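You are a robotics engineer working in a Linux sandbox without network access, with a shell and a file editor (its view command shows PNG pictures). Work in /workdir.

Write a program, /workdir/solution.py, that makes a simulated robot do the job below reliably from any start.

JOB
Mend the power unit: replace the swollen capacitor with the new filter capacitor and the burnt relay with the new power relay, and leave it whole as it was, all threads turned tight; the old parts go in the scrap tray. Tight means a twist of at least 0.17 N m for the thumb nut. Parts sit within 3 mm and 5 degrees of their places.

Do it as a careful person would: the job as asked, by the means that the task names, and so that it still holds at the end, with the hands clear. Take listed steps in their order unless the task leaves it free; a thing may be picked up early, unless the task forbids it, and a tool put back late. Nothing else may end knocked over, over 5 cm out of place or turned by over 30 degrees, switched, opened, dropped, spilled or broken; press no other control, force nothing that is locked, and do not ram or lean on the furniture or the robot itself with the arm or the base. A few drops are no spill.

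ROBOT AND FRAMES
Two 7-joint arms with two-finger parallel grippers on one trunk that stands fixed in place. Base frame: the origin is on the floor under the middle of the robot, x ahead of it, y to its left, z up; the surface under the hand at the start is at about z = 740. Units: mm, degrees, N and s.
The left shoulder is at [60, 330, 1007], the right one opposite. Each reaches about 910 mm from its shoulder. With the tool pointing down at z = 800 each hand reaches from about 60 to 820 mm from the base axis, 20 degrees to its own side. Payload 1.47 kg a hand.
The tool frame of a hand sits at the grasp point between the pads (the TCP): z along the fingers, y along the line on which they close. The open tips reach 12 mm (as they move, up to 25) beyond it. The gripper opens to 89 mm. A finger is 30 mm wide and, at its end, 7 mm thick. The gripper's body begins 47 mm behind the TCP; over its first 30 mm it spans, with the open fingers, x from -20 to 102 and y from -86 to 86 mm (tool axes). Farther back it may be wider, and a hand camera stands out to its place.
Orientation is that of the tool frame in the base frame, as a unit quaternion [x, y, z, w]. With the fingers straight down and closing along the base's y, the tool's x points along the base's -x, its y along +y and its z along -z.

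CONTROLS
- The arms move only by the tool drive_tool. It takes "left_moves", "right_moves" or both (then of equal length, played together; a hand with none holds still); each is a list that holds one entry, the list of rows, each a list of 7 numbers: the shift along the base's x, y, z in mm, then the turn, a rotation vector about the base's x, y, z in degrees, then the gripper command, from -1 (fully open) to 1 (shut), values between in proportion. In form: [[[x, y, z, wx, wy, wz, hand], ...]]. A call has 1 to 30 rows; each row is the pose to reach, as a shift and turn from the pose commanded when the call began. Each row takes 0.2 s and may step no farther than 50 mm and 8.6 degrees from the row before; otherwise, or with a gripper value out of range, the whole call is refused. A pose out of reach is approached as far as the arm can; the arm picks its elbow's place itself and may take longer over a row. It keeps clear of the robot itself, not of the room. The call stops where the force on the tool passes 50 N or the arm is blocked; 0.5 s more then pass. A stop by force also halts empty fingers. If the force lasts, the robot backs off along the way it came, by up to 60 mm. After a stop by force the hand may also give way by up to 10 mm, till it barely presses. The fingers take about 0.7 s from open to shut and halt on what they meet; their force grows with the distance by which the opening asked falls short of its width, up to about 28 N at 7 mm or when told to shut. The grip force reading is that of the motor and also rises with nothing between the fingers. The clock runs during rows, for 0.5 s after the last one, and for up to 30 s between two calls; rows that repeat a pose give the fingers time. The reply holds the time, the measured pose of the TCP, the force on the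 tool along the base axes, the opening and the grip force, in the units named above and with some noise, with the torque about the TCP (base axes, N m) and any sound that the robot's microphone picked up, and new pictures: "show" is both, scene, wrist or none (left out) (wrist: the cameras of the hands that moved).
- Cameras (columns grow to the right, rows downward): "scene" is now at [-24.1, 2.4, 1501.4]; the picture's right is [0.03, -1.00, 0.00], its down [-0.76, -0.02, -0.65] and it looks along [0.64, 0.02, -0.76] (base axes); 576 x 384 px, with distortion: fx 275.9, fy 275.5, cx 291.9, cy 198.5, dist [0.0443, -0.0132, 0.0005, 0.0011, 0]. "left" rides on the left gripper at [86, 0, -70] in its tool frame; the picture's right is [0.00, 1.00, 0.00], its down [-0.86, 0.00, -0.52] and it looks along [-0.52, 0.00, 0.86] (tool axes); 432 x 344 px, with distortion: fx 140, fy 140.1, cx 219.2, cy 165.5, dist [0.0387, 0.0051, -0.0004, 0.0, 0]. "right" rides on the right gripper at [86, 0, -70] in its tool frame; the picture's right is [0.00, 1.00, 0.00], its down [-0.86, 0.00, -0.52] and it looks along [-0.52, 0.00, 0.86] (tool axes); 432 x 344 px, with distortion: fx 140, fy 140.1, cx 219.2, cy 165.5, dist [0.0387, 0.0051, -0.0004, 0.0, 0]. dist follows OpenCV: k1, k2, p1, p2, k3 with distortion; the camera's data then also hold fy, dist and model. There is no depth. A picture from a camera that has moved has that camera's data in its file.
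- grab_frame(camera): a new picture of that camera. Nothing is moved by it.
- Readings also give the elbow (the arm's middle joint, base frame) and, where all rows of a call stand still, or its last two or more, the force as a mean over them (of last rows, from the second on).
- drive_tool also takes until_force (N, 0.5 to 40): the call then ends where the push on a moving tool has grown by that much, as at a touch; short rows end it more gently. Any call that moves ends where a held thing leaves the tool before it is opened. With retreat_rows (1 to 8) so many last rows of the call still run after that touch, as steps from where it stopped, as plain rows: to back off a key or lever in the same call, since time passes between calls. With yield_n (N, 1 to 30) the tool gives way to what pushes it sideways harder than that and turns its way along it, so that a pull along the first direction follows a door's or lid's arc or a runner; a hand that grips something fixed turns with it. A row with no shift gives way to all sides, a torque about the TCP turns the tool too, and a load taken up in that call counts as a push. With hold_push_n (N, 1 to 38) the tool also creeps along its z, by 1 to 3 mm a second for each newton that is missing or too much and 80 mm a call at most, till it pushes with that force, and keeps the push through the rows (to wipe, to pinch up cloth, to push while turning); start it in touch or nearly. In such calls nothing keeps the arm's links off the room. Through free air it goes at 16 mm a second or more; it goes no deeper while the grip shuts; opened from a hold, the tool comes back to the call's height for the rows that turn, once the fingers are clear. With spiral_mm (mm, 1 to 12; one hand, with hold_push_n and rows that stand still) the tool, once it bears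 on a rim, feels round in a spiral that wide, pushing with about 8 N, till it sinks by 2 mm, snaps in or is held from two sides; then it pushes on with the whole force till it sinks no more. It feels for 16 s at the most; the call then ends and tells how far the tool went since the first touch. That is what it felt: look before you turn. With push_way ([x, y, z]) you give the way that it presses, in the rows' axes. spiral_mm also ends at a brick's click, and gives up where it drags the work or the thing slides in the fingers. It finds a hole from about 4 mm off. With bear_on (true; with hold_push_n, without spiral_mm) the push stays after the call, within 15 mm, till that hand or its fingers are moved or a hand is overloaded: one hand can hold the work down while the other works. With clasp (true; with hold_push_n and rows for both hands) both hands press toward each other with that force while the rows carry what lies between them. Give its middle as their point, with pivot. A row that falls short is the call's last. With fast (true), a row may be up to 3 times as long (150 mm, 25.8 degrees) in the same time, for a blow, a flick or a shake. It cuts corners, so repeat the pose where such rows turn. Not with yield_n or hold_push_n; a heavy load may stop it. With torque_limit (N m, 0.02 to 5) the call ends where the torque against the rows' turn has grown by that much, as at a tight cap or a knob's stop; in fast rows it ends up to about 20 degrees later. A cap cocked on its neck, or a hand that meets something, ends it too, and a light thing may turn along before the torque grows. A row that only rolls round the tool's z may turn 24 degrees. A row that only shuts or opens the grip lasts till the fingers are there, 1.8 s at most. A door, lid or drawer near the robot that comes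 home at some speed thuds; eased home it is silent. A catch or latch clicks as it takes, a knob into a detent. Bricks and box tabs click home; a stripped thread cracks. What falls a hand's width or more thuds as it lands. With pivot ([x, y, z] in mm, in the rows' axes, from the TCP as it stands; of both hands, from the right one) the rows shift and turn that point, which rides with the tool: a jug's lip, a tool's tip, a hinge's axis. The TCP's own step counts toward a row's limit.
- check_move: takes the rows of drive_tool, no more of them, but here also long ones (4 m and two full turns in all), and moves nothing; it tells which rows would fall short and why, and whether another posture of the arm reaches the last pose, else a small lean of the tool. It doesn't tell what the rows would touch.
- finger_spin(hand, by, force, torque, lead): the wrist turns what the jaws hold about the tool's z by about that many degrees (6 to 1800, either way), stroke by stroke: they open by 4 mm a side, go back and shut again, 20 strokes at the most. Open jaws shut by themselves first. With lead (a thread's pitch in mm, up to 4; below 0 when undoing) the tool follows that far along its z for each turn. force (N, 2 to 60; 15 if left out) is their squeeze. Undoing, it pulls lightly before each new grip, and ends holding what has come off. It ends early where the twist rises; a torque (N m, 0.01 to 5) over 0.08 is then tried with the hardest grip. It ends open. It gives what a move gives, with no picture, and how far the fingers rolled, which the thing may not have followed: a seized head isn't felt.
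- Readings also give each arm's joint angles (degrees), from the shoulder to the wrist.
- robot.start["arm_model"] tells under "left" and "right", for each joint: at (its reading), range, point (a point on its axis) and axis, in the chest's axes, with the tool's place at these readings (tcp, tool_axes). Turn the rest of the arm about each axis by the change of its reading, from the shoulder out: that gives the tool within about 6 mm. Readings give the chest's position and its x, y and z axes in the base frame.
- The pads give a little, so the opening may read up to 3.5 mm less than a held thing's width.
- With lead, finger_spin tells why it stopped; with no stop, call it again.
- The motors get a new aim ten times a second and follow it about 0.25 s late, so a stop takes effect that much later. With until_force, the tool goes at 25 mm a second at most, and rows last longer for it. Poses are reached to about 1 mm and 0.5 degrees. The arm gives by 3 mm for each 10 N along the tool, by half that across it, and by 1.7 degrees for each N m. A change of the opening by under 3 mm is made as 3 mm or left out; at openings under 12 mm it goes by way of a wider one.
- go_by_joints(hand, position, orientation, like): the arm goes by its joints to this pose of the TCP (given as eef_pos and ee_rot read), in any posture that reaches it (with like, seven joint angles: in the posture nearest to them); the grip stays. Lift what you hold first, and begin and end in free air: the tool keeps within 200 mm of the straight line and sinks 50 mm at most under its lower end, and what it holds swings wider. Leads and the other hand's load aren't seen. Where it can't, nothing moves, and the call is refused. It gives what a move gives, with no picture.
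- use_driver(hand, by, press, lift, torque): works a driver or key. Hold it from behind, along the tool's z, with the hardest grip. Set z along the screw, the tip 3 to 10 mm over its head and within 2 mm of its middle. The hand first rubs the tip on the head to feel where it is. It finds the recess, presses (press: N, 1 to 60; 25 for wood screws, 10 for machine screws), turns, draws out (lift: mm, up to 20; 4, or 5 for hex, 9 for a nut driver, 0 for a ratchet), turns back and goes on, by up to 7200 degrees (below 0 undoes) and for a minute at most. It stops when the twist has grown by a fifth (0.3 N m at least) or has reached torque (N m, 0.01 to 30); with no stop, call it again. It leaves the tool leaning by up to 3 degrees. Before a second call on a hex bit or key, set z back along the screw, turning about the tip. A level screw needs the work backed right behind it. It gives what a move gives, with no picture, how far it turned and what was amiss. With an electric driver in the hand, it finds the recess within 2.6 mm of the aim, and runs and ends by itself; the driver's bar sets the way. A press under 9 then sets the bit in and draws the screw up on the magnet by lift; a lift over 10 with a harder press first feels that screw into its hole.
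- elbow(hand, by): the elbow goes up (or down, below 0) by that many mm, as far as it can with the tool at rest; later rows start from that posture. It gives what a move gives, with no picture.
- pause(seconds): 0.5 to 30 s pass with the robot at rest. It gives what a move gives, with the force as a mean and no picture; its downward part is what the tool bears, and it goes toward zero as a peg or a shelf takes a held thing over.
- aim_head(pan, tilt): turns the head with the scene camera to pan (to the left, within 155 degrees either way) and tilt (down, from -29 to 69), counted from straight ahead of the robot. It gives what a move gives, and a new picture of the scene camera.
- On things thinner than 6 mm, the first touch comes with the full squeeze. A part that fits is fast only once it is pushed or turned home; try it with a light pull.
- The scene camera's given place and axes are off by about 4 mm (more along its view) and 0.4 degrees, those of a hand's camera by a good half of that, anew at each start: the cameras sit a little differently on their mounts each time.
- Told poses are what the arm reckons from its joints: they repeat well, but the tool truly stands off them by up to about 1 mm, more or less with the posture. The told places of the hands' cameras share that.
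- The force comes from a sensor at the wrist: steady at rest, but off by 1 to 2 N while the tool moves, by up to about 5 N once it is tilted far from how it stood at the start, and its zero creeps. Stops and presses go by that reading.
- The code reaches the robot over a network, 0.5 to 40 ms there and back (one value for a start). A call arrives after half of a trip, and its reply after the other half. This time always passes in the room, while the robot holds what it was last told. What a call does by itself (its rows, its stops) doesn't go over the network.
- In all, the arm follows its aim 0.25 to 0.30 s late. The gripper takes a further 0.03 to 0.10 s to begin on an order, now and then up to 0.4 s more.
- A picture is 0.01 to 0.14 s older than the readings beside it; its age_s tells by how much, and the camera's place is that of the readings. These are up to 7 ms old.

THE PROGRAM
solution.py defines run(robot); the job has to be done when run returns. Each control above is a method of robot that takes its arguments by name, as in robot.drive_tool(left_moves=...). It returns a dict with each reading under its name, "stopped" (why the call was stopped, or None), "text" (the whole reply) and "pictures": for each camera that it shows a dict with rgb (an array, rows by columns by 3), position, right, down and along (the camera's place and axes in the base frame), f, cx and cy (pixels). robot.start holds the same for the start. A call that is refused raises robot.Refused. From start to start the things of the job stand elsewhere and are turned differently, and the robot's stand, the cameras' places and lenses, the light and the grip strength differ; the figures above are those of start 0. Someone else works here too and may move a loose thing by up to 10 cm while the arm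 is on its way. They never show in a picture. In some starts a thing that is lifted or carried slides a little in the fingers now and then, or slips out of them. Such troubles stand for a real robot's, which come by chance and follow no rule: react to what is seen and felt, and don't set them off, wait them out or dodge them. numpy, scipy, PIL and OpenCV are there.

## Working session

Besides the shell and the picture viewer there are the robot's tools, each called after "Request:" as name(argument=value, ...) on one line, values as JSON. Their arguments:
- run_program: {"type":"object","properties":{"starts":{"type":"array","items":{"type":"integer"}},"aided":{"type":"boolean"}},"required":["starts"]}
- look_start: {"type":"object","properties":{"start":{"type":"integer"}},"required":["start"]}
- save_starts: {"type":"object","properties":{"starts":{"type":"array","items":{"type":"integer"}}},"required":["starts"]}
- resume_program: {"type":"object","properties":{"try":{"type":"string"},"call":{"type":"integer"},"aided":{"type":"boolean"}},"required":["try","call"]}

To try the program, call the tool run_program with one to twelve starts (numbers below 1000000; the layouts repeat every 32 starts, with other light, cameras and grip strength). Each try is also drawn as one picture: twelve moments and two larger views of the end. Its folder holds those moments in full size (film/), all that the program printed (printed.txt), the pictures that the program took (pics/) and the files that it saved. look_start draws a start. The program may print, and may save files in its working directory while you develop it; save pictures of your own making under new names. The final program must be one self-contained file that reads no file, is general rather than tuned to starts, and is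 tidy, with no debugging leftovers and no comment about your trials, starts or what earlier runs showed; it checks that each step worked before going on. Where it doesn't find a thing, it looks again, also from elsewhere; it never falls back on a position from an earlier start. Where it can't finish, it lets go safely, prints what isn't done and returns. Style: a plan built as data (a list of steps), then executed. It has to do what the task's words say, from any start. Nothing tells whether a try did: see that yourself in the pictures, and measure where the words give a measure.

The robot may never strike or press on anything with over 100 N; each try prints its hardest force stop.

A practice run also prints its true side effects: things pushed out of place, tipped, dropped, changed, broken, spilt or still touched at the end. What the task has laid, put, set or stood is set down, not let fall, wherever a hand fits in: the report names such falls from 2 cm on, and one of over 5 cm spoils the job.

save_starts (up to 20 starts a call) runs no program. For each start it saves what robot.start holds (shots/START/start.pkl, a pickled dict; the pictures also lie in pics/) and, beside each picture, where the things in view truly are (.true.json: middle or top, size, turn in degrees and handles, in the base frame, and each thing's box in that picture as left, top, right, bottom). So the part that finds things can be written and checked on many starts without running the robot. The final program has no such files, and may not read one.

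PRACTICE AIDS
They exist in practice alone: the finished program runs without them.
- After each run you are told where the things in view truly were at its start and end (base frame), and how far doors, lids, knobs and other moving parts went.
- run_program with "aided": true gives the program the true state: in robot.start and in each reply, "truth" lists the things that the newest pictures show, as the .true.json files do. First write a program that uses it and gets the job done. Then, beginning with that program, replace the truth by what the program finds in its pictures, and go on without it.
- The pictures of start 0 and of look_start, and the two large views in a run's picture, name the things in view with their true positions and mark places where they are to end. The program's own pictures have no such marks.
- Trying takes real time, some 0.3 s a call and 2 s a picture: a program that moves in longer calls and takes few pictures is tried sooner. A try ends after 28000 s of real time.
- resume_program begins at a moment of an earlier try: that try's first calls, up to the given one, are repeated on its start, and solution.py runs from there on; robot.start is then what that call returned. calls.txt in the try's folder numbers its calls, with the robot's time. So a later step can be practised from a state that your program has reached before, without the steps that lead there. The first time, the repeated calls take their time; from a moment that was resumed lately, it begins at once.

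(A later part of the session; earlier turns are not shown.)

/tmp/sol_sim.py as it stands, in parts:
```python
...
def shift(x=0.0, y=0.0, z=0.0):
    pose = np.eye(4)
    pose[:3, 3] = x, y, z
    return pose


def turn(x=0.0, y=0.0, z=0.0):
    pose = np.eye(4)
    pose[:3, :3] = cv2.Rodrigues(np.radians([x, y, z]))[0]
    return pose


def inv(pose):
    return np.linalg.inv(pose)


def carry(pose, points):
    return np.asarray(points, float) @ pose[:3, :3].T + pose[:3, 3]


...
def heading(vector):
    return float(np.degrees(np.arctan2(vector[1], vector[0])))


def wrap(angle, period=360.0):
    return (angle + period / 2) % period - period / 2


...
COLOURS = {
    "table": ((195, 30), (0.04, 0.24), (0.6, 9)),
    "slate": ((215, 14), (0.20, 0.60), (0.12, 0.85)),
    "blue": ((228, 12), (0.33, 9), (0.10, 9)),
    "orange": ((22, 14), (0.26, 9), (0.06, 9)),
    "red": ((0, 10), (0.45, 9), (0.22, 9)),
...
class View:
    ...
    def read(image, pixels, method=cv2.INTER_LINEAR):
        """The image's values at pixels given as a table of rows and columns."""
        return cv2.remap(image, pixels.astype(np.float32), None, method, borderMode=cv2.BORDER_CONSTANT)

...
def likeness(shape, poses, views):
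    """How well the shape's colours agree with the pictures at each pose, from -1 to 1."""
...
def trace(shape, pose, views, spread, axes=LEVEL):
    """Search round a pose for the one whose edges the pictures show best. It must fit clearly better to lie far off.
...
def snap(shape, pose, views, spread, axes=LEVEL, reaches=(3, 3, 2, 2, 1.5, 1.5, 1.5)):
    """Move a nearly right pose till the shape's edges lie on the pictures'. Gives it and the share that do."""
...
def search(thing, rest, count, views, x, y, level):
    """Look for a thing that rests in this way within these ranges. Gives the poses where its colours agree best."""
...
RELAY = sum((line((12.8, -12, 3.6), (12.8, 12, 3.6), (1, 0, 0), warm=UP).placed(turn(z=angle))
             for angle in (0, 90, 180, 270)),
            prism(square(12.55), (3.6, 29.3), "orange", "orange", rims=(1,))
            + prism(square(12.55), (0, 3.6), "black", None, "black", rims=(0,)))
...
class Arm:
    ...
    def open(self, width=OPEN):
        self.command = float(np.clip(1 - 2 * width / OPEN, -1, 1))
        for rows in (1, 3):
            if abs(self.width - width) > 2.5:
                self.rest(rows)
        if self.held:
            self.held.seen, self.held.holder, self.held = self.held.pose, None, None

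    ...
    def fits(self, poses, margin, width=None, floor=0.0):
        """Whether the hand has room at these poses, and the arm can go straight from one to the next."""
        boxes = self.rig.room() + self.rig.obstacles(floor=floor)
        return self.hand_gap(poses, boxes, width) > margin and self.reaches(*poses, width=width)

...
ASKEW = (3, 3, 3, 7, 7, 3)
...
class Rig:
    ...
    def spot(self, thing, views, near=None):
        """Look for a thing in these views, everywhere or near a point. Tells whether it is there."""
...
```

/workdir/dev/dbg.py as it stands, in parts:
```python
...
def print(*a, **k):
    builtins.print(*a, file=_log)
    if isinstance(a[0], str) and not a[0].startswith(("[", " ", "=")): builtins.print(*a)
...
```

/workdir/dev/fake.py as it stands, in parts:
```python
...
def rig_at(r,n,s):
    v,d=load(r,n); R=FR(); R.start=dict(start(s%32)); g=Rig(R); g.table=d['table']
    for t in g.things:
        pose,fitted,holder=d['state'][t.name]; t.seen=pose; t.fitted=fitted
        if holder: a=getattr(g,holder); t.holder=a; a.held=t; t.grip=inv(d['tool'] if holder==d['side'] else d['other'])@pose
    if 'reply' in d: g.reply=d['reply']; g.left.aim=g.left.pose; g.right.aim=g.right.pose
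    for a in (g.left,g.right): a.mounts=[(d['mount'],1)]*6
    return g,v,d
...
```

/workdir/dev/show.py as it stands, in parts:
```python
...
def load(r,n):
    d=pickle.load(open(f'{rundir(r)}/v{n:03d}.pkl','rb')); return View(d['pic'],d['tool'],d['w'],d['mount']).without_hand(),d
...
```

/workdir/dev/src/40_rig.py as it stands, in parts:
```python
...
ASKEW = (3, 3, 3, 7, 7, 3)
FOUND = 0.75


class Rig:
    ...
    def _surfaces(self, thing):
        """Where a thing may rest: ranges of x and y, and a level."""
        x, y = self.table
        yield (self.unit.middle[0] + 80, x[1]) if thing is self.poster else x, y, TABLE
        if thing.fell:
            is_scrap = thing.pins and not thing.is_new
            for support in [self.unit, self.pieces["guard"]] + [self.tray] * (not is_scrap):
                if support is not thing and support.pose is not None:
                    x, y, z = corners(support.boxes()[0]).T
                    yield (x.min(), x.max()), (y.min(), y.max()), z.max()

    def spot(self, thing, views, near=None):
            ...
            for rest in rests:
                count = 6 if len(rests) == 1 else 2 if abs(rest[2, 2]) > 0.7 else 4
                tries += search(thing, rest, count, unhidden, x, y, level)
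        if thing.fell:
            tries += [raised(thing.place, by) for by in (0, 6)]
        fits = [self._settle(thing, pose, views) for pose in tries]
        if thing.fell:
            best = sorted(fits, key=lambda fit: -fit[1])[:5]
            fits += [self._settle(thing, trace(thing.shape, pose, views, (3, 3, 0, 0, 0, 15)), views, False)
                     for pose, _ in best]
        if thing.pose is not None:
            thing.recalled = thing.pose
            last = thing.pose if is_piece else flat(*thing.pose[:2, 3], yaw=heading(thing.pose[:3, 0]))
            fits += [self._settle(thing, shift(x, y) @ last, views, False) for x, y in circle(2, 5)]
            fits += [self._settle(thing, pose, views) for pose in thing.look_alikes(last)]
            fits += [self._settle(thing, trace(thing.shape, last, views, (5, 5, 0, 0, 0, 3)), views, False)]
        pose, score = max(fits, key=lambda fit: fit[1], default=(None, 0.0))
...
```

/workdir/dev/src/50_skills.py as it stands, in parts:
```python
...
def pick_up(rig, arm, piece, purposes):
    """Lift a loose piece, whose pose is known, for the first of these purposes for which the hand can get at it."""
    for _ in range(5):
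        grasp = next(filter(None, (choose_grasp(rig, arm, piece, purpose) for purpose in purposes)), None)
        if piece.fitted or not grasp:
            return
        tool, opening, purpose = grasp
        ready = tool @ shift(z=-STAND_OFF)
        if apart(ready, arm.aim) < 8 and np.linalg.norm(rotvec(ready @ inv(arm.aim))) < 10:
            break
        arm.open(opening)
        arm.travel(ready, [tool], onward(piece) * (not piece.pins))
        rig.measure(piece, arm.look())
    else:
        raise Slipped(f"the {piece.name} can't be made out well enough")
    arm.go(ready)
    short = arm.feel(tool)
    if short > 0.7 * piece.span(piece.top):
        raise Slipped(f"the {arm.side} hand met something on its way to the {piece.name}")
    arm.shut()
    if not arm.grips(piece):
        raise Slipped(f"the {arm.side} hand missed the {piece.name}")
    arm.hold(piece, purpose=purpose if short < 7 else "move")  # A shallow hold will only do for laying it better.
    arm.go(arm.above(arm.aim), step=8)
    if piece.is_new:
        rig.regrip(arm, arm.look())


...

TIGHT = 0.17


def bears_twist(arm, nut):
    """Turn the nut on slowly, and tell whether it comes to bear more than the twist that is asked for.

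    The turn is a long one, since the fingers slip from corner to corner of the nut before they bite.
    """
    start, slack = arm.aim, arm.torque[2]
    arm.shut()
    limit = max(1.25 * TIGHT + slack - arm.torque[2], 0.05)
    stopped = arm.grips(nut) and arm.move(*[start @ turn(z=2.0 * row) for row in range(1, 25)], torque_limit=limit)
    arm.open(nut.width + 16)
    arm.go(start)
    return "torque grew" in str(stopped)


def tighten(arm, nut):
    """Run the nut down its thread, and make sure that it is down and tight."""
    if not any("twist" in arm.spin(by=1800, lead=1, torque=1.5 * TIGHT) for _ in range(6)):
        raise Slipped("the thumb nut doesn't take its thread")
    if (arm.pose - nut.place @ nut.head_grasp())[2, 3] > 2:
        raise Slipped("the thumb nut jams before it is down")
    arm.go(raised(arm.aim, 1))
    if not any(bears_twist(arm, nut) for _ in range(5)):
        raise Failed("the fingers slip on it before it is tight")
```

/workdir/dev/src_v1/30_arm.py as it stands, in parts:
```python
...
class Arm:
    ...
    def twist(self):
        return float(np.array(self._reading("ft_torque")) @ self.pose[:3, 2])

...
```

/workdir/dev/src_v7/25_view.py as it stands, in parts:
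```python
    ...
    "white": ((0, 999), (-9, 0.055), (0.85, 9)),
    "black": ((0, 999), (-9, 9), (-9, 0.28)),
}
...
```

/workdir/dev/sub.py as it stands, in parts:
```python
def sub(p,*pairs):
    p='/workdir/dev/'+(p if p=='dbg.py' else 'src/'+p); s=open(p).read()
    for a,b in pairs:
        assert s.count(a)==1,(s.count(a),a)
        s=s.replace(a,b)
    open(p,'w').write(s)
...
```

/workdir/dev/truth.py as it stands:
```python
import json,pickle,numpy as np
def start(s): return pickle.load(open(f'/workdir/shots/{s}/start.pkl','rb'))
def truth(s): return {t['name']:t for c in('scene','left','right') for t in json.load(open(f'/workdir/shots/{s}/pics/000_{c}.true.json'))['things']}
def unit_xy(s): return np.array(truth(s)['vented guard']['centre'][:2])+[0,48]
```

```bash
cd /workdir/dev; cat > /tmp/e.py <<'E'
from sub import *
sub('50_skills.py',("TIGHT = 0.17\n","# The nut is tight at 0.17 N m; this leaves a margin for the noise of the wrist's sensor.\nFIRM_TWIST = 0.215\n"),
("max(1.25 * TIGHT + slack","max(FIRM_TWIST + slack"),("torque=1.5 * TIGHT","torque=FIRM_TWIST"),
("comes to bear more than the twist that is asked for.","comes to bear a firm twist."))
E
PYTHONPATH=. python3 /tmp/e.py; cd ..; for s in 112 123 121; do dev/lg.sh 033_start$s "finger_spin\|shut\|carried" | sed '/== put the guard back/,$d' | cut -c1-150 | grep -v "^ pick\|traced\|spot scrap\|held"; done | head -150
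```

```text
#### /workdir/runs/033_start112
== find the unit, the tray and the new parts [0 0s]
[9 12s] v2 spot unit at [662.7 79.8 784.1] yaw -89.8 tilt 0 [0.94, 0.43] 0.3s
[9 12s] v2 spot poster at [825.1 0.3 751.3] yaw -87.1 tilt 0 [1.36, 1.29, 0.9] 0.8s
[9 12s] v2 spot cap at [523.9 147.5 754.3] yaw -150.9 tilt 90 [1.19, 1.18, 1.11] 1.2s
[9 12s] v2 spot relay at [632.3 234.4 753.8] yaw 58.7 tilt 90 [1.15, 1.06, 0.96] 1.1s
== take the thumb nut off [9 12s]
[17 28s] v3 spot unit at [664.3 81. 785.1] yaw -90.1 tilt 0 [1.27, 1.26, 1.26] 0.6s
 feel set_down short 14.0
== take the guard off [33 217s]
[38 224s] v4 spot unit at [664.6 80.6 784.9] yaw -90.1 tilt 0 [1.11, 1.11, 1.11] 0.5s
 feel set_down short 16.1
== pull the swollen capacitor [52 260s]
[64 275s] v5 spot unit at [665.5 79.9 785. ] yaw -89.7 tilt 0 [1.56, 1.56, 1.56] 0.7s
[70 283s] drive_tool {'heard': 'pop'} None z 833.7 w 30.0
== put the swollen capacitor in the scrap tray [71 284s]
 feel set_down short 15.2
 tray 0 106 True
== plug in the cap [92 308s]
[101 324s] v8 spot cap at [525.2 148.6 754.7] yaw -152.1 tilt 90 [1.26, 1.24, 1.24] 0.8s
[105 328s] v9 spot cap at [525.4 148.3 754.3] yaw -152.2 tilt 90 [1.39, 1.36, 1.36] 0.8s
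 key True -0.0
[145 388s] v13 spot unit at [664.8 79.4 784.9] yaw -90.6 tilt 0 [1.22, 1.21, 1.21] 0.3s
 sockets [0. 0. 0.]
 [148 393s] touch [ 0. 0. 10.] xyh [0.1 0.4 8.5] rot [ 0. -0.1 10. ] F [0.4 0.2 1.1] T [-10. 30. -10.] []
 [149 396s] sweep -20 -> -3.9 xyh [-0.4 0.3 7.8] rot [-0.1 0. -3.9] F [-0.3 -0.2 1.5] T [ 30. 10. 120.] []
 [150 398s] sweep 20 -> 3.0 xyh [-0.2 0.4 7.9] rot [-0.2 -0.4 3. ] F [0.2 0.4 2. ] T [-30. 20. -80.] []
[163 413s] drive_tool {'heard': 'snap'} None z 820.9 w 30.0
 [164 416s] let go xyh [-0.3 -0.4 0.3] rot [ 0.4 -1. 0.5] F [ 1.5 0.8 -2.4] T [40. 20. 10.] []
== pull the burnt relay [167 419s]
[171 422s] v14 spot unit at [664.7 79.3 785.1] yaw -90.6 tilt 0 [1.67, 1.67, 1.67] 0.5s
[177 430s] drive_tool {'heard': 'pop'} None z 827.2 w 25.9
== put the burnt relay in the scrap tray [178 431s]
 feel set_down short 15.9
 tray 106 220 True
== plug in the relay [199 453s]
[205 461s] v17 spot relay at [628.9 236.1 753.7] yaw 139.7 tilt 90 [1.18, 1.11, 1.1] 0.6s
[215 472s] v18 spot relay at [626.7 232.5 754.4] yaw 154.3 tilt 92 [1.29, 1.29, 1.24] 0.6s
[218 475s] v19 spot relay at [625.7 233.6 755.9] yaw 154.1 tilt 97 [1.44, 1.39, 1.38] 0.6s
 key False 0.0
 key True 0.0
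[265 527s] v23 spot unit at [663.9 79.5 785.2] yaw -90.7 tilt 0 [1.7, 1.7, 1.7] 0.6s
 sockets [-0.2 0. 0. ]
 [268 533s] touch [0. 0. 3.] xyh [ 1.1 -0.2 8.5] rot [ 0. -0.2 2.9] F [-4.4 -1.4 5.2] T [130. 470. 40.] []
 [269 534s] sweep -6 -> -2.0 xyh [0.7 0.8 7.5] rot [ 0.1 -0.2 -2. ] F [ 0.6 -0.4 1.8] T [-20. -60. 90.] []
 [270 536s] sweep 6 -> 1.0 xyh [0.6 0.6 7.4] rot [-0.2 -0.3 1. ] F [ 0.3 -0.4 1.6] T [ 30. -40. -40.] []
[283 551s] drive_tool {'heard': 'snap'} None z 814.6 w 25.9
 [284 553s] let go xyh [ 0.5 0.2 -0.2] rot [ 0.3 -1.4 -0.4] F [ 1.3 1.1 -2.8] T [ 10. -120. 30.] []
#### /workdir/runs/033_start123
== find the unit, the tray and the new parts [0 0s]
[9 12s] v2 spot unit at [615.7 80.8 784.4] yaw -90.0 tilt 0 [0.96, 0.44] 0.3s
[9 12s] v2 spot poster at [805.5 167.1 751.4] yaw -95.4 tilt 0 [1.35, 1.34, 0.92] 0.8s
[9 12s] v2 spot cap none [0.72, 0.72, 0.71] 1.2s
[9 12s] v2 spot relay at [601.1 286.4 754.4] yaw 45.1 tilt 90 [1.4, 1.34, 1.28] 1.1s
[15 26s] v3 spot cap at [731.2 75.7 754.9] yaw -149.5 tilt 90 [1.19, 0.77, 0.72] 0.6s
== take the thumb nut off [15 26s]
[18 31s] v4 spot unit at [615.5 80.6 784.9] yaw -89.7 tilt 0 [1.32, 1.32, 1.31] 0.5s
 feel set_down short 21.0
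== take the guard off [34 220s]
[38 228s] v5 spot unit at [615.1 80.5 784.7] yaw -90.0 tilt 0 [1.3, 1.28, 1.28] 0.5s
 feel set_down short 15.8
== pull the swollen capacitor [52 265s]
[64 280s] v6 spot unit at [614.7 80.3 784.9] yaw -90.2 tilt 0 [1.49, 1.49, 1.48] 0.7s
[70 289s] drive_tool {'heard': 'pop'} None z 835.2 w 29.9
== put the swollen capacitor in the scrap tray [71 291s]
 feel set_down short 13.1
 tray 0 108 True
== plug in the cap [90 312s]
[101 330s] v9 spot cap at [730.4 74.9 754.9] yaw -149.8 tilt 90 [1.47, 1.47, 1.46] 0.8s
[105 334s] v10 spot cap at [730.3 74.6 754.8] yaw -149.9 tilt 90 [1.66, 1.66, 1.66] 1.2s
 key False -0.0
 key False -0.0
 key False -0.0
 key False -0.0
 key False -0.0
 key False -0.0
 key True 7.7
[171 435s] v20 spot unit at [613.8 79.4 784.7] yaw -91.1 tilt 0 [1.14, 1.13, 1.13] 0.3s
 sockets [0. 0. 0.]
 [174 440s] touch [ 0. 0. 10.] xyh [-0.5 0.6 8.1] rot [-0. 0.2 9.8] F [0.3 0.2 0.6] T [ 10. 20. -30.] []
 [175 441s] sweep -20 -> 5.4 xyh [-0.3 0.3 6.4] rot [0. 0.1 5.4] F [0.9 0.4 0.8] T [30. 0. 90.] []
 [176 443s] sweep 20 -> 9.1 xyh [-0.3 0.8 6.2] rot [0. 0.1 9.1] F [0.7 0.3 1.2] T [ 20. 10. -50.] []
[189 458s] drive_tool {'heard': 'snap'} None z 822.0 w 29.6
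 [190 460s] let go xyh [-0.2 0.8 -0.5] rot [ 0.6 -1. 8.1] F [ 0.9 1.1 -3. ] T [ 20. -70. 0.] []
== pull the burnt relay [193 464s]
[197 467s] v21 spot unit at [612.8 79.2 784.6] yaw -90.9 tilt 0 [1.54, 1.53, 1.53] 0.6s
[203 475s] drive_tool {'heard': 'pop'} None z 827.8 w 25.8
== put the burnt relay in the scrap tray [204 476s]
 feel set_down short 15.2
 tray 108 213 True
== plug in the relay [217 492s]
[223 501s] v24 spot relay at [601.5 283.6 754.4] yaw 45.6 tilt 90 [1.5, 1.5, 1.5] 0.8s
[233 512s] v25 spot relay at [591.2 275.7 755.7] yaw -134.9 tilt 90 [1.44, 1.4, 1.38] 0.6s
[237 518s] v26 spot relay at [593.5 285.8 754.1] yaw 138.1 tilt 90 [1.55, 1.49, 1.27] 0.7s
[242 528s] v27 spot relay at [600.3 276.4 758.1] yaw -43.9 tilt 90 [1.57, 1.41, 1.4] 0.7s
[246 534s] v28 spot relay at [600.1 276.2 757.3] yaw -45.4 tilt 90 [1.41, 1.39, 1.35] 0.7s
 feel pick_up short 4.6
 key False -0.0
 key True -0.0
[295 595s] v32 spot unit at [612.9 79.5 784.7] yaw -91.2 tilt 0 [1.64, 1.64, 1.64] 0.5s
 sockets [ 0. -0. 0.]
 [298 600s] touch [0. 0. 3.] xyh [0.6 0.3 8.8] rot [ 0.1 -0.2 2.9] F [0.4 0.2 0.4] T [-20. 80. 0.] []
 [299 602s] sweep -6 -> -1.2 xyh [1. 0.6 6.9] rot [ 0.2 -0.3 -1.2] F [0.6 0.2 1.4] T [40. 10. 90.] []
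 [300 603s] sweep 6 -> 1.0 xyh [0.9 0.6 7.2] rot [ 0.3 -0.4 1. ] F [-0.3 -0.1 2.2] T [-10. 70. -50.] []
[312 617s] drive_tool {'heard': 'snap'} None z 817.3 w 25.8
 [313 619s] let go xyh [0.5 0. 0.1] rot [ 0.5 -1.2 0.2] F [ 1.6 1. -2.4] T [ 60. -40. 10.] []
#### /workdir/runs/033_start121
== find the unit, the tray and the new parts [0 0s]
[9 13s] v2 spot unit at [666.3 79.3 783.9] yaw -90.2 tilt 0 [0.86, 0.27] 0.3s
[9 13s] v2 spot poster at [833.1 -32.2 751.3] yaw -84.3 tilt 0 [1.35, 0.87, 0.86] 0.8s
[9 13s] v2 spot cap at [547.5 287.5 754.1] yaw -154.0 tilt 90 [1.05, 1.01, 0.85] 1.4s
[9 13s] v2 spot relay at [821.7 237. 752.7] yaw 30.1 tilt 90 [1.42, 1.28, 1.26] 1.0s
== take the thumb nut off [9 13s]
[16 27s] v3 spot unit at [665.4 79.7 784.4] yaw -89.7 tilt 0 [1.27, 1.26, 1.26] 0.5s
 feel set_down short 16.8
== take the guard off [32 218s]
[36 225s] v4 spot unit at [665.2 79.5 784.3] yaw -89.9 tilt 0 [1.11, 1.11, 1.11] 0.5s
 feel set_down short 15.4
== pull the swollen capacitor [50 261s]
[62 276s] v5 spot unit at [666.8 79.5 785. ] yaw -90.2 tilt 0 [1.56, 1.56, 1.56] 0.7s
[68 285s] drive_tool {'heard': 'pop'} None z 837.1 w 30.0
== put the swollen capacitor in the scrap tray [69 286s]
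 feel set_down short 14.7
 tray 0 64 True
== plug in the cap [81 303s]
[88 313s] v8 spot cap at [546.2 287.6 754.1] yaw -154.3 tilt 90 [1.18, 1.18, 1.18] 0.8s
[97 326s] v9 spot cap at [546.1 287.3 754.2] yaw -154.3 tilt 91 [1.26, 1.26, 1.25] 0.9s
 key True -1.7
[138 390s] v13 spot unit at [665.6 78.8 785.1] yaw -91.2 tilt 0 [1.17, 1.17, 1.17] 0.3s
 sockets [0. 0. 0.]
 [141 395s] touch [ 0. 0. 10.] xyh [0.3 0.5 7.3] rot [-0.1 0.1 9.9] F [0.3 0.2 0.5] T [-30. 0. 0.] []
 [142 398s] sweep -20 -> -2.5 xyh [-0.1 0.6 6. ] rot [ 0. -0.1 -2.5] F [0.6 0.4 0.7] T [ 0. -50. 70.] []
 [143 399s] sweep 20 -> 2.5 xyh [-0.1 0.7 6. ] rot [ 0.1 -0.2 2.5] F [-0.2 0.1 1. ] T [-20. -10. -80.] []
[157 416s] drive_tool {'heard': 'snap'} None z 820.2 w 30.0
 [158 418s] let go xyh [ 0. -0. -0.7] rot [ 0.5 -1.4 0.2] F [1.5 1.3 0. ] T [ 10. -90. 0.] []
== pull the burnt relay [161 421s]
[165 425s] v14 spot unit at [665.5 78.5 785.3] yaw -90.9 tilt 0 [1.73, 1.73, 1.73] 0.6s
[171 434s] drive_tool {'heard': 'pop'} None z 828.5 w 26.1
== put the burnt relay in the scrap tray [172 434s]
 feel set_down short 15.9
 tray 64 141 True
== plug in the relay [184 449s]
[191 461s] v17 spot relay at [817.8 236.1 753.5] yaw 28.6 tilt 90 [1.59, 1.58, 1.58] 0.7s
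[204 477s] v18 spot relay at [817.2 234.7 753.9] yaw 26.4 tilt 90 [1.63, 1.62, 1.62] 0.6s
 feel set_down short 16.3
[221 503s] v20 spot relay at [536.4 205.7 753.4] yaw -179.2 tilt 90 [1.65, 1.64, 1.63] 0.6s
[225 511s] v21 spot relay at [535. 205.4 753.9] yaw -179.9 tilt 90 [1.57, 1.57, 1.57] 0.6s
 key False -0.0
 key True -0.0
[267 574s] v25 spot unit at [664.8 78.3 785.2] yaw -91.3 tilt 0 [1.71, 1.71, 1.71] 0.6s
```

View /workdir/runs/033_start112/film.png

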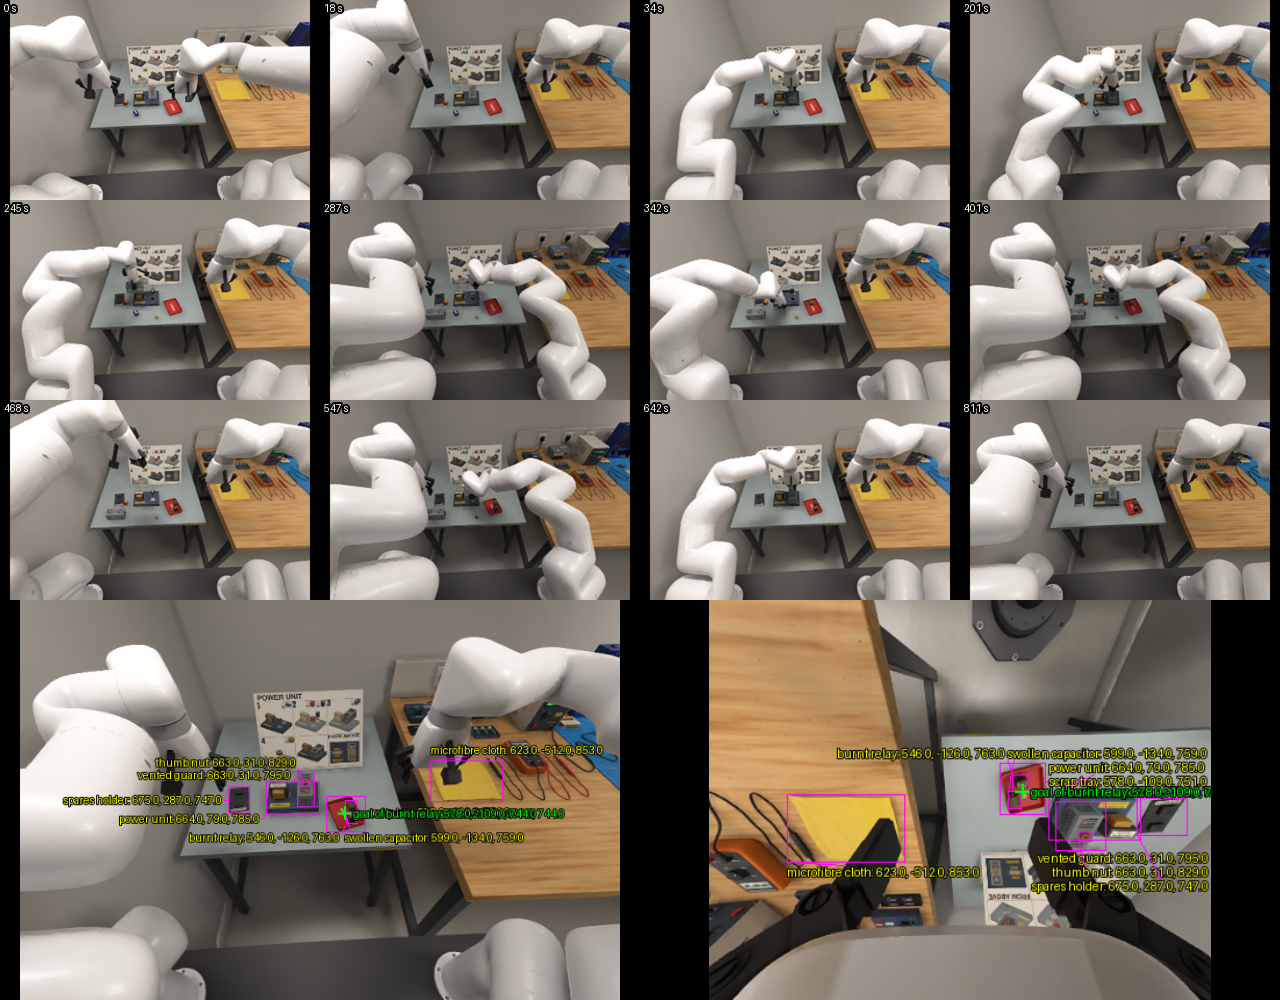

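```bash
cd /workdir; python3 dev/show.py 033_start123 24:70 25:90 26:90 27:90 28:90 29:120 033_start112 17:70 18:90 19:90 20:120; grep -A1 "spot power relay" runs/033_start123/log.txt | cut -c1-150
```

```text
[9 12s] v2 spot power relay at [601.1 286.4 754.4] yaw 45.1 tilt 90 [1.4, 1.34, 1.28] 1.1s
   mount left [-0.4  0.4  1.8] 0.98
--
[223 501s] v24 spot power relay at [601.5 283.6 754.4] yaw 45.6 tilt 90 [1.5, 1.5, 1.5] 0.8s
   traced at [601.4 283.8 754.6] yaw 45.7 tilt 90
[233 512s] v25 spot power relay at [591.2 275.7 755.7] yaw -134.9 tilt 90 [1.44, 1.4, 1.38] 0.6s
   traced at [592.6 276.5 757.2] yaw -134.6 tilt 88
[237 518s] v26 spot power relay at [593.5 285.8 754.1] yaw 138.1 tilt 90 [1.55, 1.49, 1.27] 0.7s
   traced at [592.1 284.  756.8] yaw 136.1 tilt 90
[242 528s] v27 spot power relay at [600.3 276.4 758.1] yaw -43.9 tilt 90 [1.57, 1.41, 1.4] 0.7s
   traced at [600.2 276.3 757.3] yaw -44.3 tilt 90
[246 534s] v28 spot power relay at [600.1 276.2 757.3] yaw -45.4 tilt 90 [1.41, 1.39, 1.35] 0.7s
   traced at [600.1 276.3 757.6] yaw -45.4 tilt 90
```

View /workdir/v/m.png

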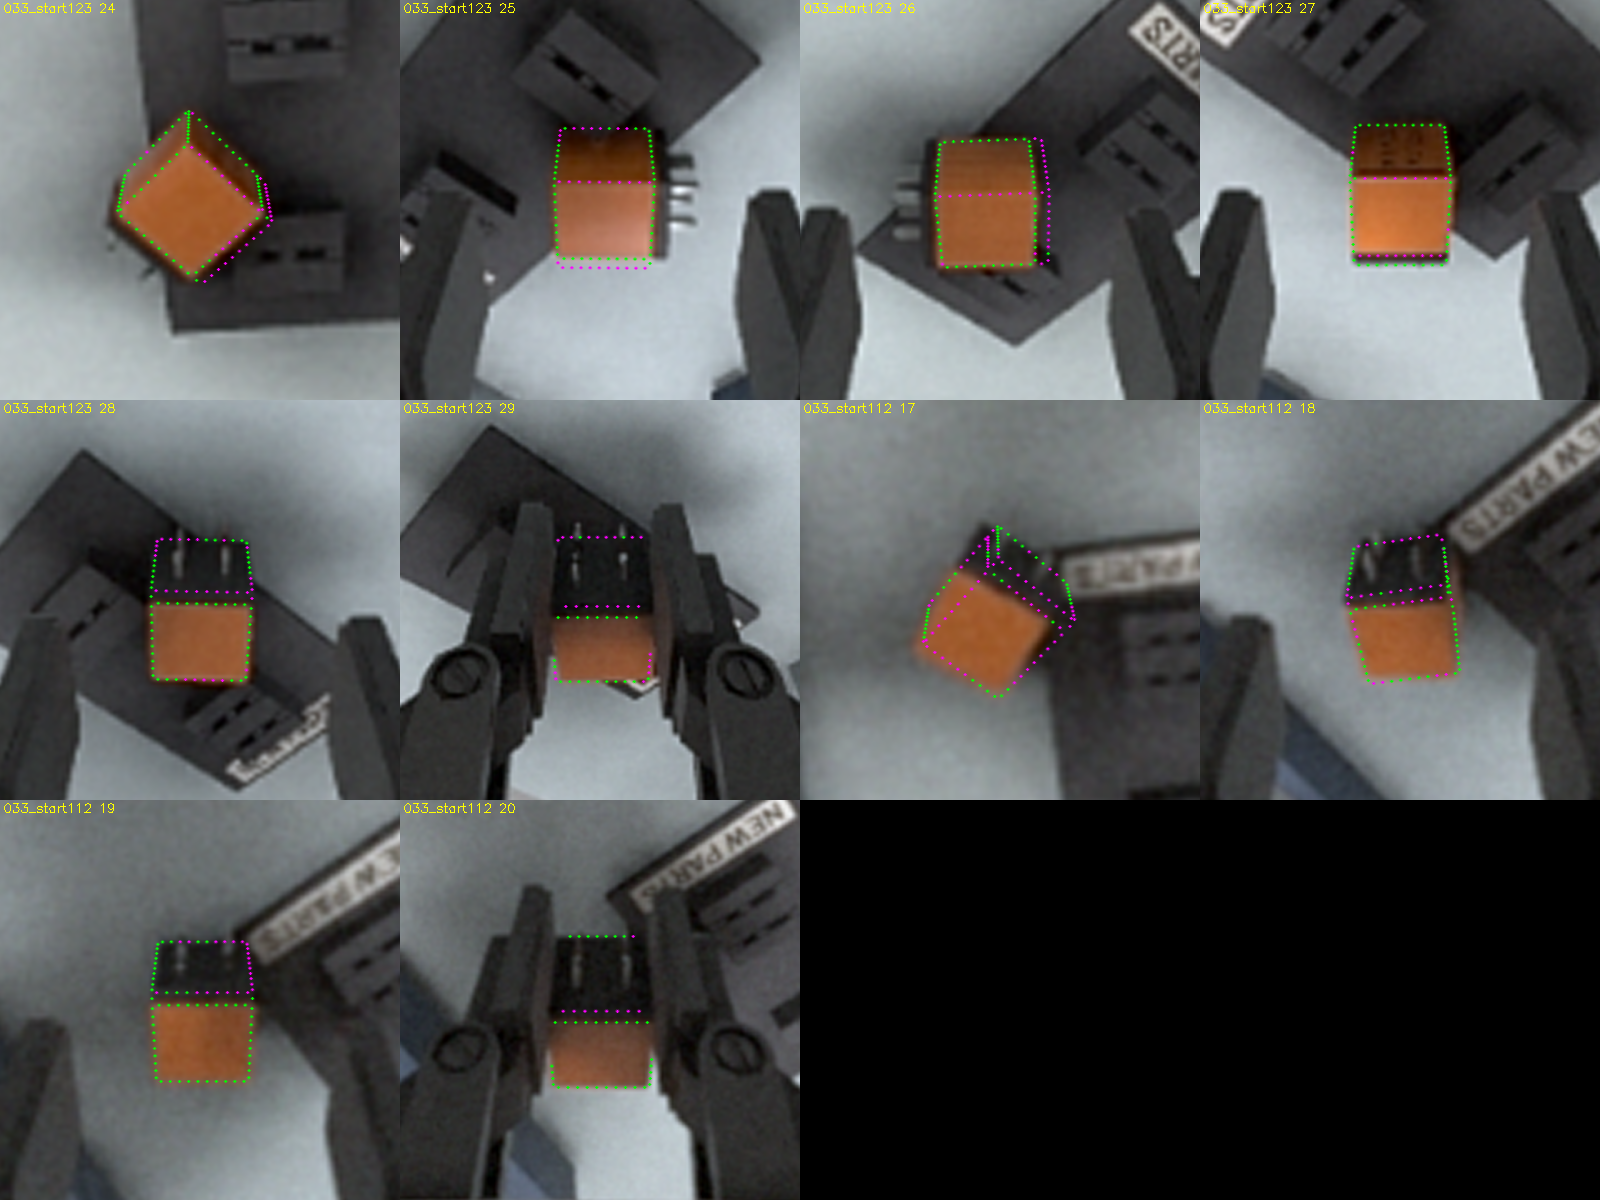

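```bash
cd /workdir/dev; cat > rb.py <<'E'
import os; os.environ["OMP_NUM_THREADS"]=os.environ["OPENBLAS_NUM_THREADS"]="1"
from fake import *
import re
for d in sorted(glob.glob('/workdir/runs/03[0-9]_*')+glob.glob('/workdir/runs/02[789]_*')):
    r=d.split('/')[-1]
    if not os.path.exists(d+'/log.txt'): continue
    L=open(d+'/log.txt').read().split('\n'); seq=[]
    for a,b in zip(L,L[1:]):
        m=re.search(r'v(\d+) spot power relay at.*?yaw (\S+)',a)
        if m and 'traced' in b: seq.append(int(m[1]))
    for p,n in zip([None]+seq,seq):
        vs=[load(r,k)[0] for k in ([p,n] if p==n-1 else [n])]
        pose=pickle.load(open(f'{d}/f{n:03d}_power_r.pkl','rb'))[1]
        if abs(pose[2,2])>.5: continue
        mid=shift(*carry(pose,(0,0,16.5)))
        c=[trace(RELAY,mid@turn(z=y)@inv(mid)@pose,vs,ASKEW) for y in (0,90,180,270)]
        lk=likeness(RELAY,c,vs); sh=[snap(RELAY,x,vs,(.3,.3,.3,.5,.5,.5))[1] for x in c]
        print(r,n,len(vs),"yaw %.0f"%heading(-pose[:3,2]),lk,np.array(sh),np.argmax(lk),np.argmax(lk+sh))
E
python3 rb.py
```

```text
028_start15 11 2 yaw 31 [0.87 0.01 0.66 0.77] [0.65 0.52 0.47 0.61] 0 0
028_start15 12 2 yaw 42 [0.8  0.   0.54 0.57] [0.68 0.57 0.48 0.55] 0 0
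028_start16 20 1 yaw 141 [0.81 0.5  0.58 0.65] [0.26 0.31 0.22 0.27] 0 0
028_start16 21 2 yaw 158 [0.8  0.39 0.38 0.43] [0.61 0.38 0.55 0.4 ] 0 0
028_start16 22 2 yaw 154 [0.75 0.37 0.25 0.35] [0.71 0.44 0.47 0.48] 0 0
028_start27 18 1 yaw -45 [0.91 0.93 0.76 0.67] [0.71 0.66 0.46 0.73] 1 0
028_start27 19 2 yaw -45 [0.82 0.67 0.54 0.53] [0.68 0.56 0.5  0.57] 0 0
028_start9 10 1 yaw 137 [0.87 0.58 0.75 0.77] [0.57 0.39 0.44 0.47] 0 0
028_start9 11 2 yaw 138 [0.8  0.43 0.51 0.54] [0.66 0.48 0.53 0.55] 0 0
029_start0 27 1 yaw -158 [0.8  0.61 0.59 0.57] [0.75 0.57 0.6  0.48] 0 0
029_start0 28 2 yaw -158 [0.78 0.45 0.37 0.46] [0.79 0.5  0.69 0.49] 0 0
029_start0 32 1 yaw 90 [0.79 0.52 0.71 0.73] [0.65 0.52 0.56 0.54] 0 0
029_start0 33 2 yaw 90 [0.77 0.4  0.49 0.5 ] [0.72 0.53 0.6  0.55] 0 0
029_start0 38 2 yaw 0 [ 0.34  0.33 -0.38  0.22] [0.41 0.37 0.28 0.32] 0 0
029_start0 42 1 yaw -179 [0.75 0.57 0.58 0.62] [0.79 0.58 0.54 0.6 ] 0 0
029_start0 43 2 yaw -180 [0.73 0.42 0.42 0.46] [0.77 0.59 0.57 0.59] 0 0
029_start3 26 1 yaw -53 [0.82 0.79 0.3  0.76] [0.85 0.65 0.59 0.65] 0 0
029_start3 27 2 yaw -52 [0.78 0.52 0.33 0.5 ] [0.79 0.59 0.66 0.58] 0 0
029_start3 31 1 yaw 67 [0.91 0.47 0.8  0.77] [0.84 0.49 0.52 0.69] 0 0
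029_start3 32 2 yaw 67 [0.87 0.7  0.37 0.82] [0.87 0.55 0.61 0.67] 0 0
029_start3 34 1 yaw -89 [0.76 0.71 0.65 0.71] [0.81 0.63 0.57 0.64] 0 0
029_start3 35 2 yaw -89 [0.76 0.49 0.47 0.48] [0.75 0.54 0.65 0.55] 0 0
029_start3 39 1 yaw 97 [0.85 0.5  0.67 0.69] [0.73 0.53 0.55 0.61] 0 0
029_start3 40 2 yaw 97 [0.71 0.26 0.29 0.34] [0.73 0.43 0.46 0.5 ] 0 0
029_start3 44 1 yaw 56 [0.89 0.46 0.77 0.79] [0.87 0.62 0.71 0.81] 0 0
029_start3 45 2 yaw 56 [0.74 0.31 0.47 0.44] [0.78 0.53 0.62 0.62] 0 0
029_start3 49 1 yaw 104 [0.81 0.52 0.65 0.75] [0.77 0.55 0.53 0.6 ] 0 0
029_start3 50 2 yaw 103 [0.68 0.28 0.33 0.39] [0.77 0.46 0.5  0.49] 0 0
030_start4 19 1 yaw -55 [0.85 0.82 0.65 0.56] [0.8  0.64 0.68 0.57] 0 0
030_start4 20 2 yaw -55 [0.79 0.56 0.47 0.44] [0.69 0.55 0.63 0.53] 0 0
031_start10 20 1 yaw 127 [0.85 0.52 0.74 0.77] [0.71 0.36 0.52 0.53] 0 0
031_start10 21 2 yaw 127 [0.75 0.42 0.5  0.54] [0.74 0.43 0.5  0.55] 0 0
031_start15 18 2 yaw 33 [0.9  0.02 0.7  0.78] [0.65 0.52 0.54 0.6 ] 0 0
031_start15 19 2 yaw 41 [0.82 0.01 0.54 0.58] [0.78 0.61 0.46 0.67] 0 0
031_start9 17 1 yaw 138 [0.86 0.57 0.73 0.76] [0.58 0.43 0.48 0.47] 0 0
031_start9 18 2 yaw 137 [0.8  0.42 0.5  0.53] [0.67 0.48 0.54 0.53] 0 0
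033_start112 17 1 yaw 140 [0.83 0.51 0.61 0.7 ] [0.36 0.33 0.32 0.32] 0 0
033_start112 18 2 yaw 154 [0.76 0.47 0.46 0.47] [0.66 0.48 0.57 0.51] 0 0
033_start112 19 2 yaw 154 [0.76 0.42 0.31 0.41] [0.69 0.46 0.51 0.5 ] 0 0
033_start121 17 1 yaw 29 [0.81 0.56 0.21 0.78] [0.73 0.54 0.66 0.59] 0 0
033_start121 18 2 yaw 26 [0.83 0.71 0.14 0.79] [0.72 0.59 0.69 0.57] 0 0
033_start121 20 1 yaw -179 [0.81 0.81 0.5  0.81] [0.8  0.61 0.6  0.59] 3 0
033_start121 21 2 yaw -180 [0.76 0.55 0.37 0.56] [0.78 0.57 0.61 0.57] 0 0
033_start123 24 1 yaw 46 [0.93 0.79 0.66 0.91] [0.57 0.39 0.63 0.66] 0 3
033_start123 25 2 yaw -135 [0.76 0.88 0.7  0.85] [0.54 0.6  0.5  0.43] 1 1
033_start123 26 2 yaw 138 [0.91 0.54 0.89 0.71] [0.56 0.58 0.62 0.58] 0 2
033_start123 27 2 yaw -44 [0.91 0.91 0.78 0.6 ] [0.77 0.68 0.6  0.6 ] 0 0
033_start123 28 2 yaw -45 [0.8  0.7  0.42 0.66] [0.66 0.53 0.64 0.54] 0 0
```

```bash
cd /workdir/dev; cat > rb2.py <<'E'
import os; os.environ["OMP_NUM_THREADS"]=os.environ["OPENBLAS_NUM_THREADS"]="1"
from fake import *
import vis
for rich in (9,0.7,0.5):
    vis.COLOURS["black"]=((0,999),(-9,rich),(-9,0.28)); out=[]
    for r,n,want in (("033_start123",24,-45),("033_start123",25,-45),("033_start123",26,-45),("033_start123",27,-45),("033_start123",28,-45),("028_start27",18,-45),("028_start27",19,-45),("033_start112",17,154),("033_start112",18,154),("033_start121",17,28),("033_start121",20,180),("030_start4",19,-55),("029_start3",26,-53),("031_start15",18,40)):
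        g,v,d=rig_at(r,n,int(r.split('start')[1])); p=g.pieces["power relay"]; near=p.middle; p.seen=None; fits=[]; st=g._settle
        def s2(*a,**k): f=st(*a,**k); fits.append(f); return f
        g._settle=s2; g.spot(p,[v],near)
        good=lambda q:abs(q[2,2])<.5 and abs(wrap(heading(-q[:3,2])-want))<25
        out.append("%.2f/%.2f"%(max([s for q,s in fits if good(q)],default=0),max([s for q,s in fits if not good(q)],default=0)))
    print(rich,*out)
E
python3 rb2.py
```

```text
9 1.47/1.50 1.40/1.38 0.00/1.55 1.22/1.41 1.21/0.88 1.60/1.57 1.34/0.92 1.18/1.11 1.29/0.84 1.56/1.36 1.41/1.50 1.50/1.45 1.62/1.45 1.49/1.38
0.7 1.47/1.43 1.39/1.38 0.00/1.54 1.22/1.43 1.21/1.00 1.60/1.53 1.34/0.87 1.18/1.12 1.29/0.84 1.56/1.36 1.41/1.50 1.50/1.45 1.62/1.45 1.49/1.38
0.5 1.46/1.41 1.34/1.38 1.16/1.50 1.25/1.42 1.04/0.99 1.58/1.51 1.34/0.85 1.23/1.10 1.29/0.84 1.56/1.36 1.41/1.50 1.50/1.45 1.62/1.45 1.48/1.42
```

```bash
cd /workdir/dev; cat > /tmp/e.py <<'E'
from sub import *
sub('40_rig.py',("""        if thing.fell:
            best = sorted""","""        if len(rests) > 1:
            best = sorted"""),("(3, 3, 0, 0, 0, 15)","TR"),("FOUND = 0.75\n","FOUND = 0.75\nTR = (3, 3, 0, 0, 0, 15)\n"))
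s=open('rb2.py').read().replace("for rich in (9,0.7,0.5):","for rich,tr in ((0.7,(3,3,0,0,0,15)),(0.7,(3,3,2,0,0,15)),(0.7,(4,4,3,4,4,15))):").replace("out=[]","out=[]; vis.TR=tr")
open('rb2.py','w').write(s)
E
PYTHONPATH=. python3 /tmp/e.py; python3 rb2.py
```

```text
0.7 1.49/1.43 1.39/1.40 1.58/1.63 1.41/1.53 1.28/1.00 1.62/1.53 1.34/0.87 1.19/1.13 1.29/0.93 1.60/1.36 1.65/1.50 1.53/1.45 1.63/1.48 1.49/1.54
0.7 1.54/1.43 1.39/1.40 1.59/1.63 1.53/1.43 1.31/1.00 1.63/1.53 1.37/0.87 1.20/1.14 1.29/0.92 1.60/1.36 1.66/1.50 1.68/1.45 1.63/1.48 1.49/1.53
0.7 1.56/1.56 1.39/1.46 1.60/1.63 1.54/1.53 1.38/1.00 1.64/1.66 1.41/0.87 1.35/1.19 1.38/0.84 1.56/1.36 1.66/1.50 1.68/1.49 1.65/1.63 1.49/1.38
```

```bash
cd /workdir/dev; cat > /tmp/e.py <<'E'
from sub import *
sub('40_rig.py',("views, TR)","views, (3, 3, 2, 0, 0, 15))"),("TR = (3, 3, 0, 0, 0, 15)\n",""))
sub('25_view.py',('"black": ((0, 999), (-9, 9),','"black": ((0, 999), (-9, 0.7),'))
sub('50_skills.py',("    for _ in range(5):\n        grasp = next","    for _ in range(7):\n        grasp = next"))
E
PYTHONPATH=. python3 /tmp/e.py; cd ..; dev/build.sh dev/dbg.py dev/quick.py; cat > dev/brief.sh <<'E'
#!/bin/bash
# one line per notable event
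for r in /workdir/runs/$1*; do echo "#### ${r##*/} $(grep -c . $r/log.txt) | keyF $(grep -c 'key False' $r/log.txt) touches $(grep -c ' touch ' $r/log.txt) spots $(grep -c ' spot ' $r/log.txt) minscore $(grep ' spot ' $r/log.txt | grep -v poster | sed 's/.*\[\([0-9.]*\)[],].*/\1/' | sort -n | head -2 | tr '\n' ' ') | $(grep -o 'pick [a-z]* (.[a-z]*' $r/log.txt | sed "s/pick //; s/ ('/:/" | tr '\n' ' ')"
grep "REFUSED\|Trace\|Error\| none \|drive_tool\|go_by\|^[A-Za-z]" $r/log.txt | grep -v "'pop'\|'snap'\|is mended" | cut -c1-170; done
E
chmod +x dev/brief.sh; dev/brief.sh 033 | head -30
```

```text
#### 033_start112 162 | keyF 1 touches 6 spots 26 minscore 0.94 1.11  | left:use left:use left:use left:use 
#### 033_start121 168 | keyF 1 touches 6 spots 27 minscore 0.86 1.05  | left:use left:move left:use left:use left:use 
#### 033_start123 249 | keyF 7 touches 8 spots 35 minscore 0.72 0.96  | left:use left:use left:use left:use 
[9 12s] v2 spot filter capacitor none [0.72, 0.72, 0.71] 1.2s
screw the thumb nut tight: the thumb nut doesn't come tight
screw the thumb nut tight: the thumb nut doesn't come off
screw the thumb nut tight: the thumb nut doesn't come off
screw the thumb nut tight: the thumb nut doesn't come off
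screw the thumb nut tight: the thumb nut doesn't come off
```

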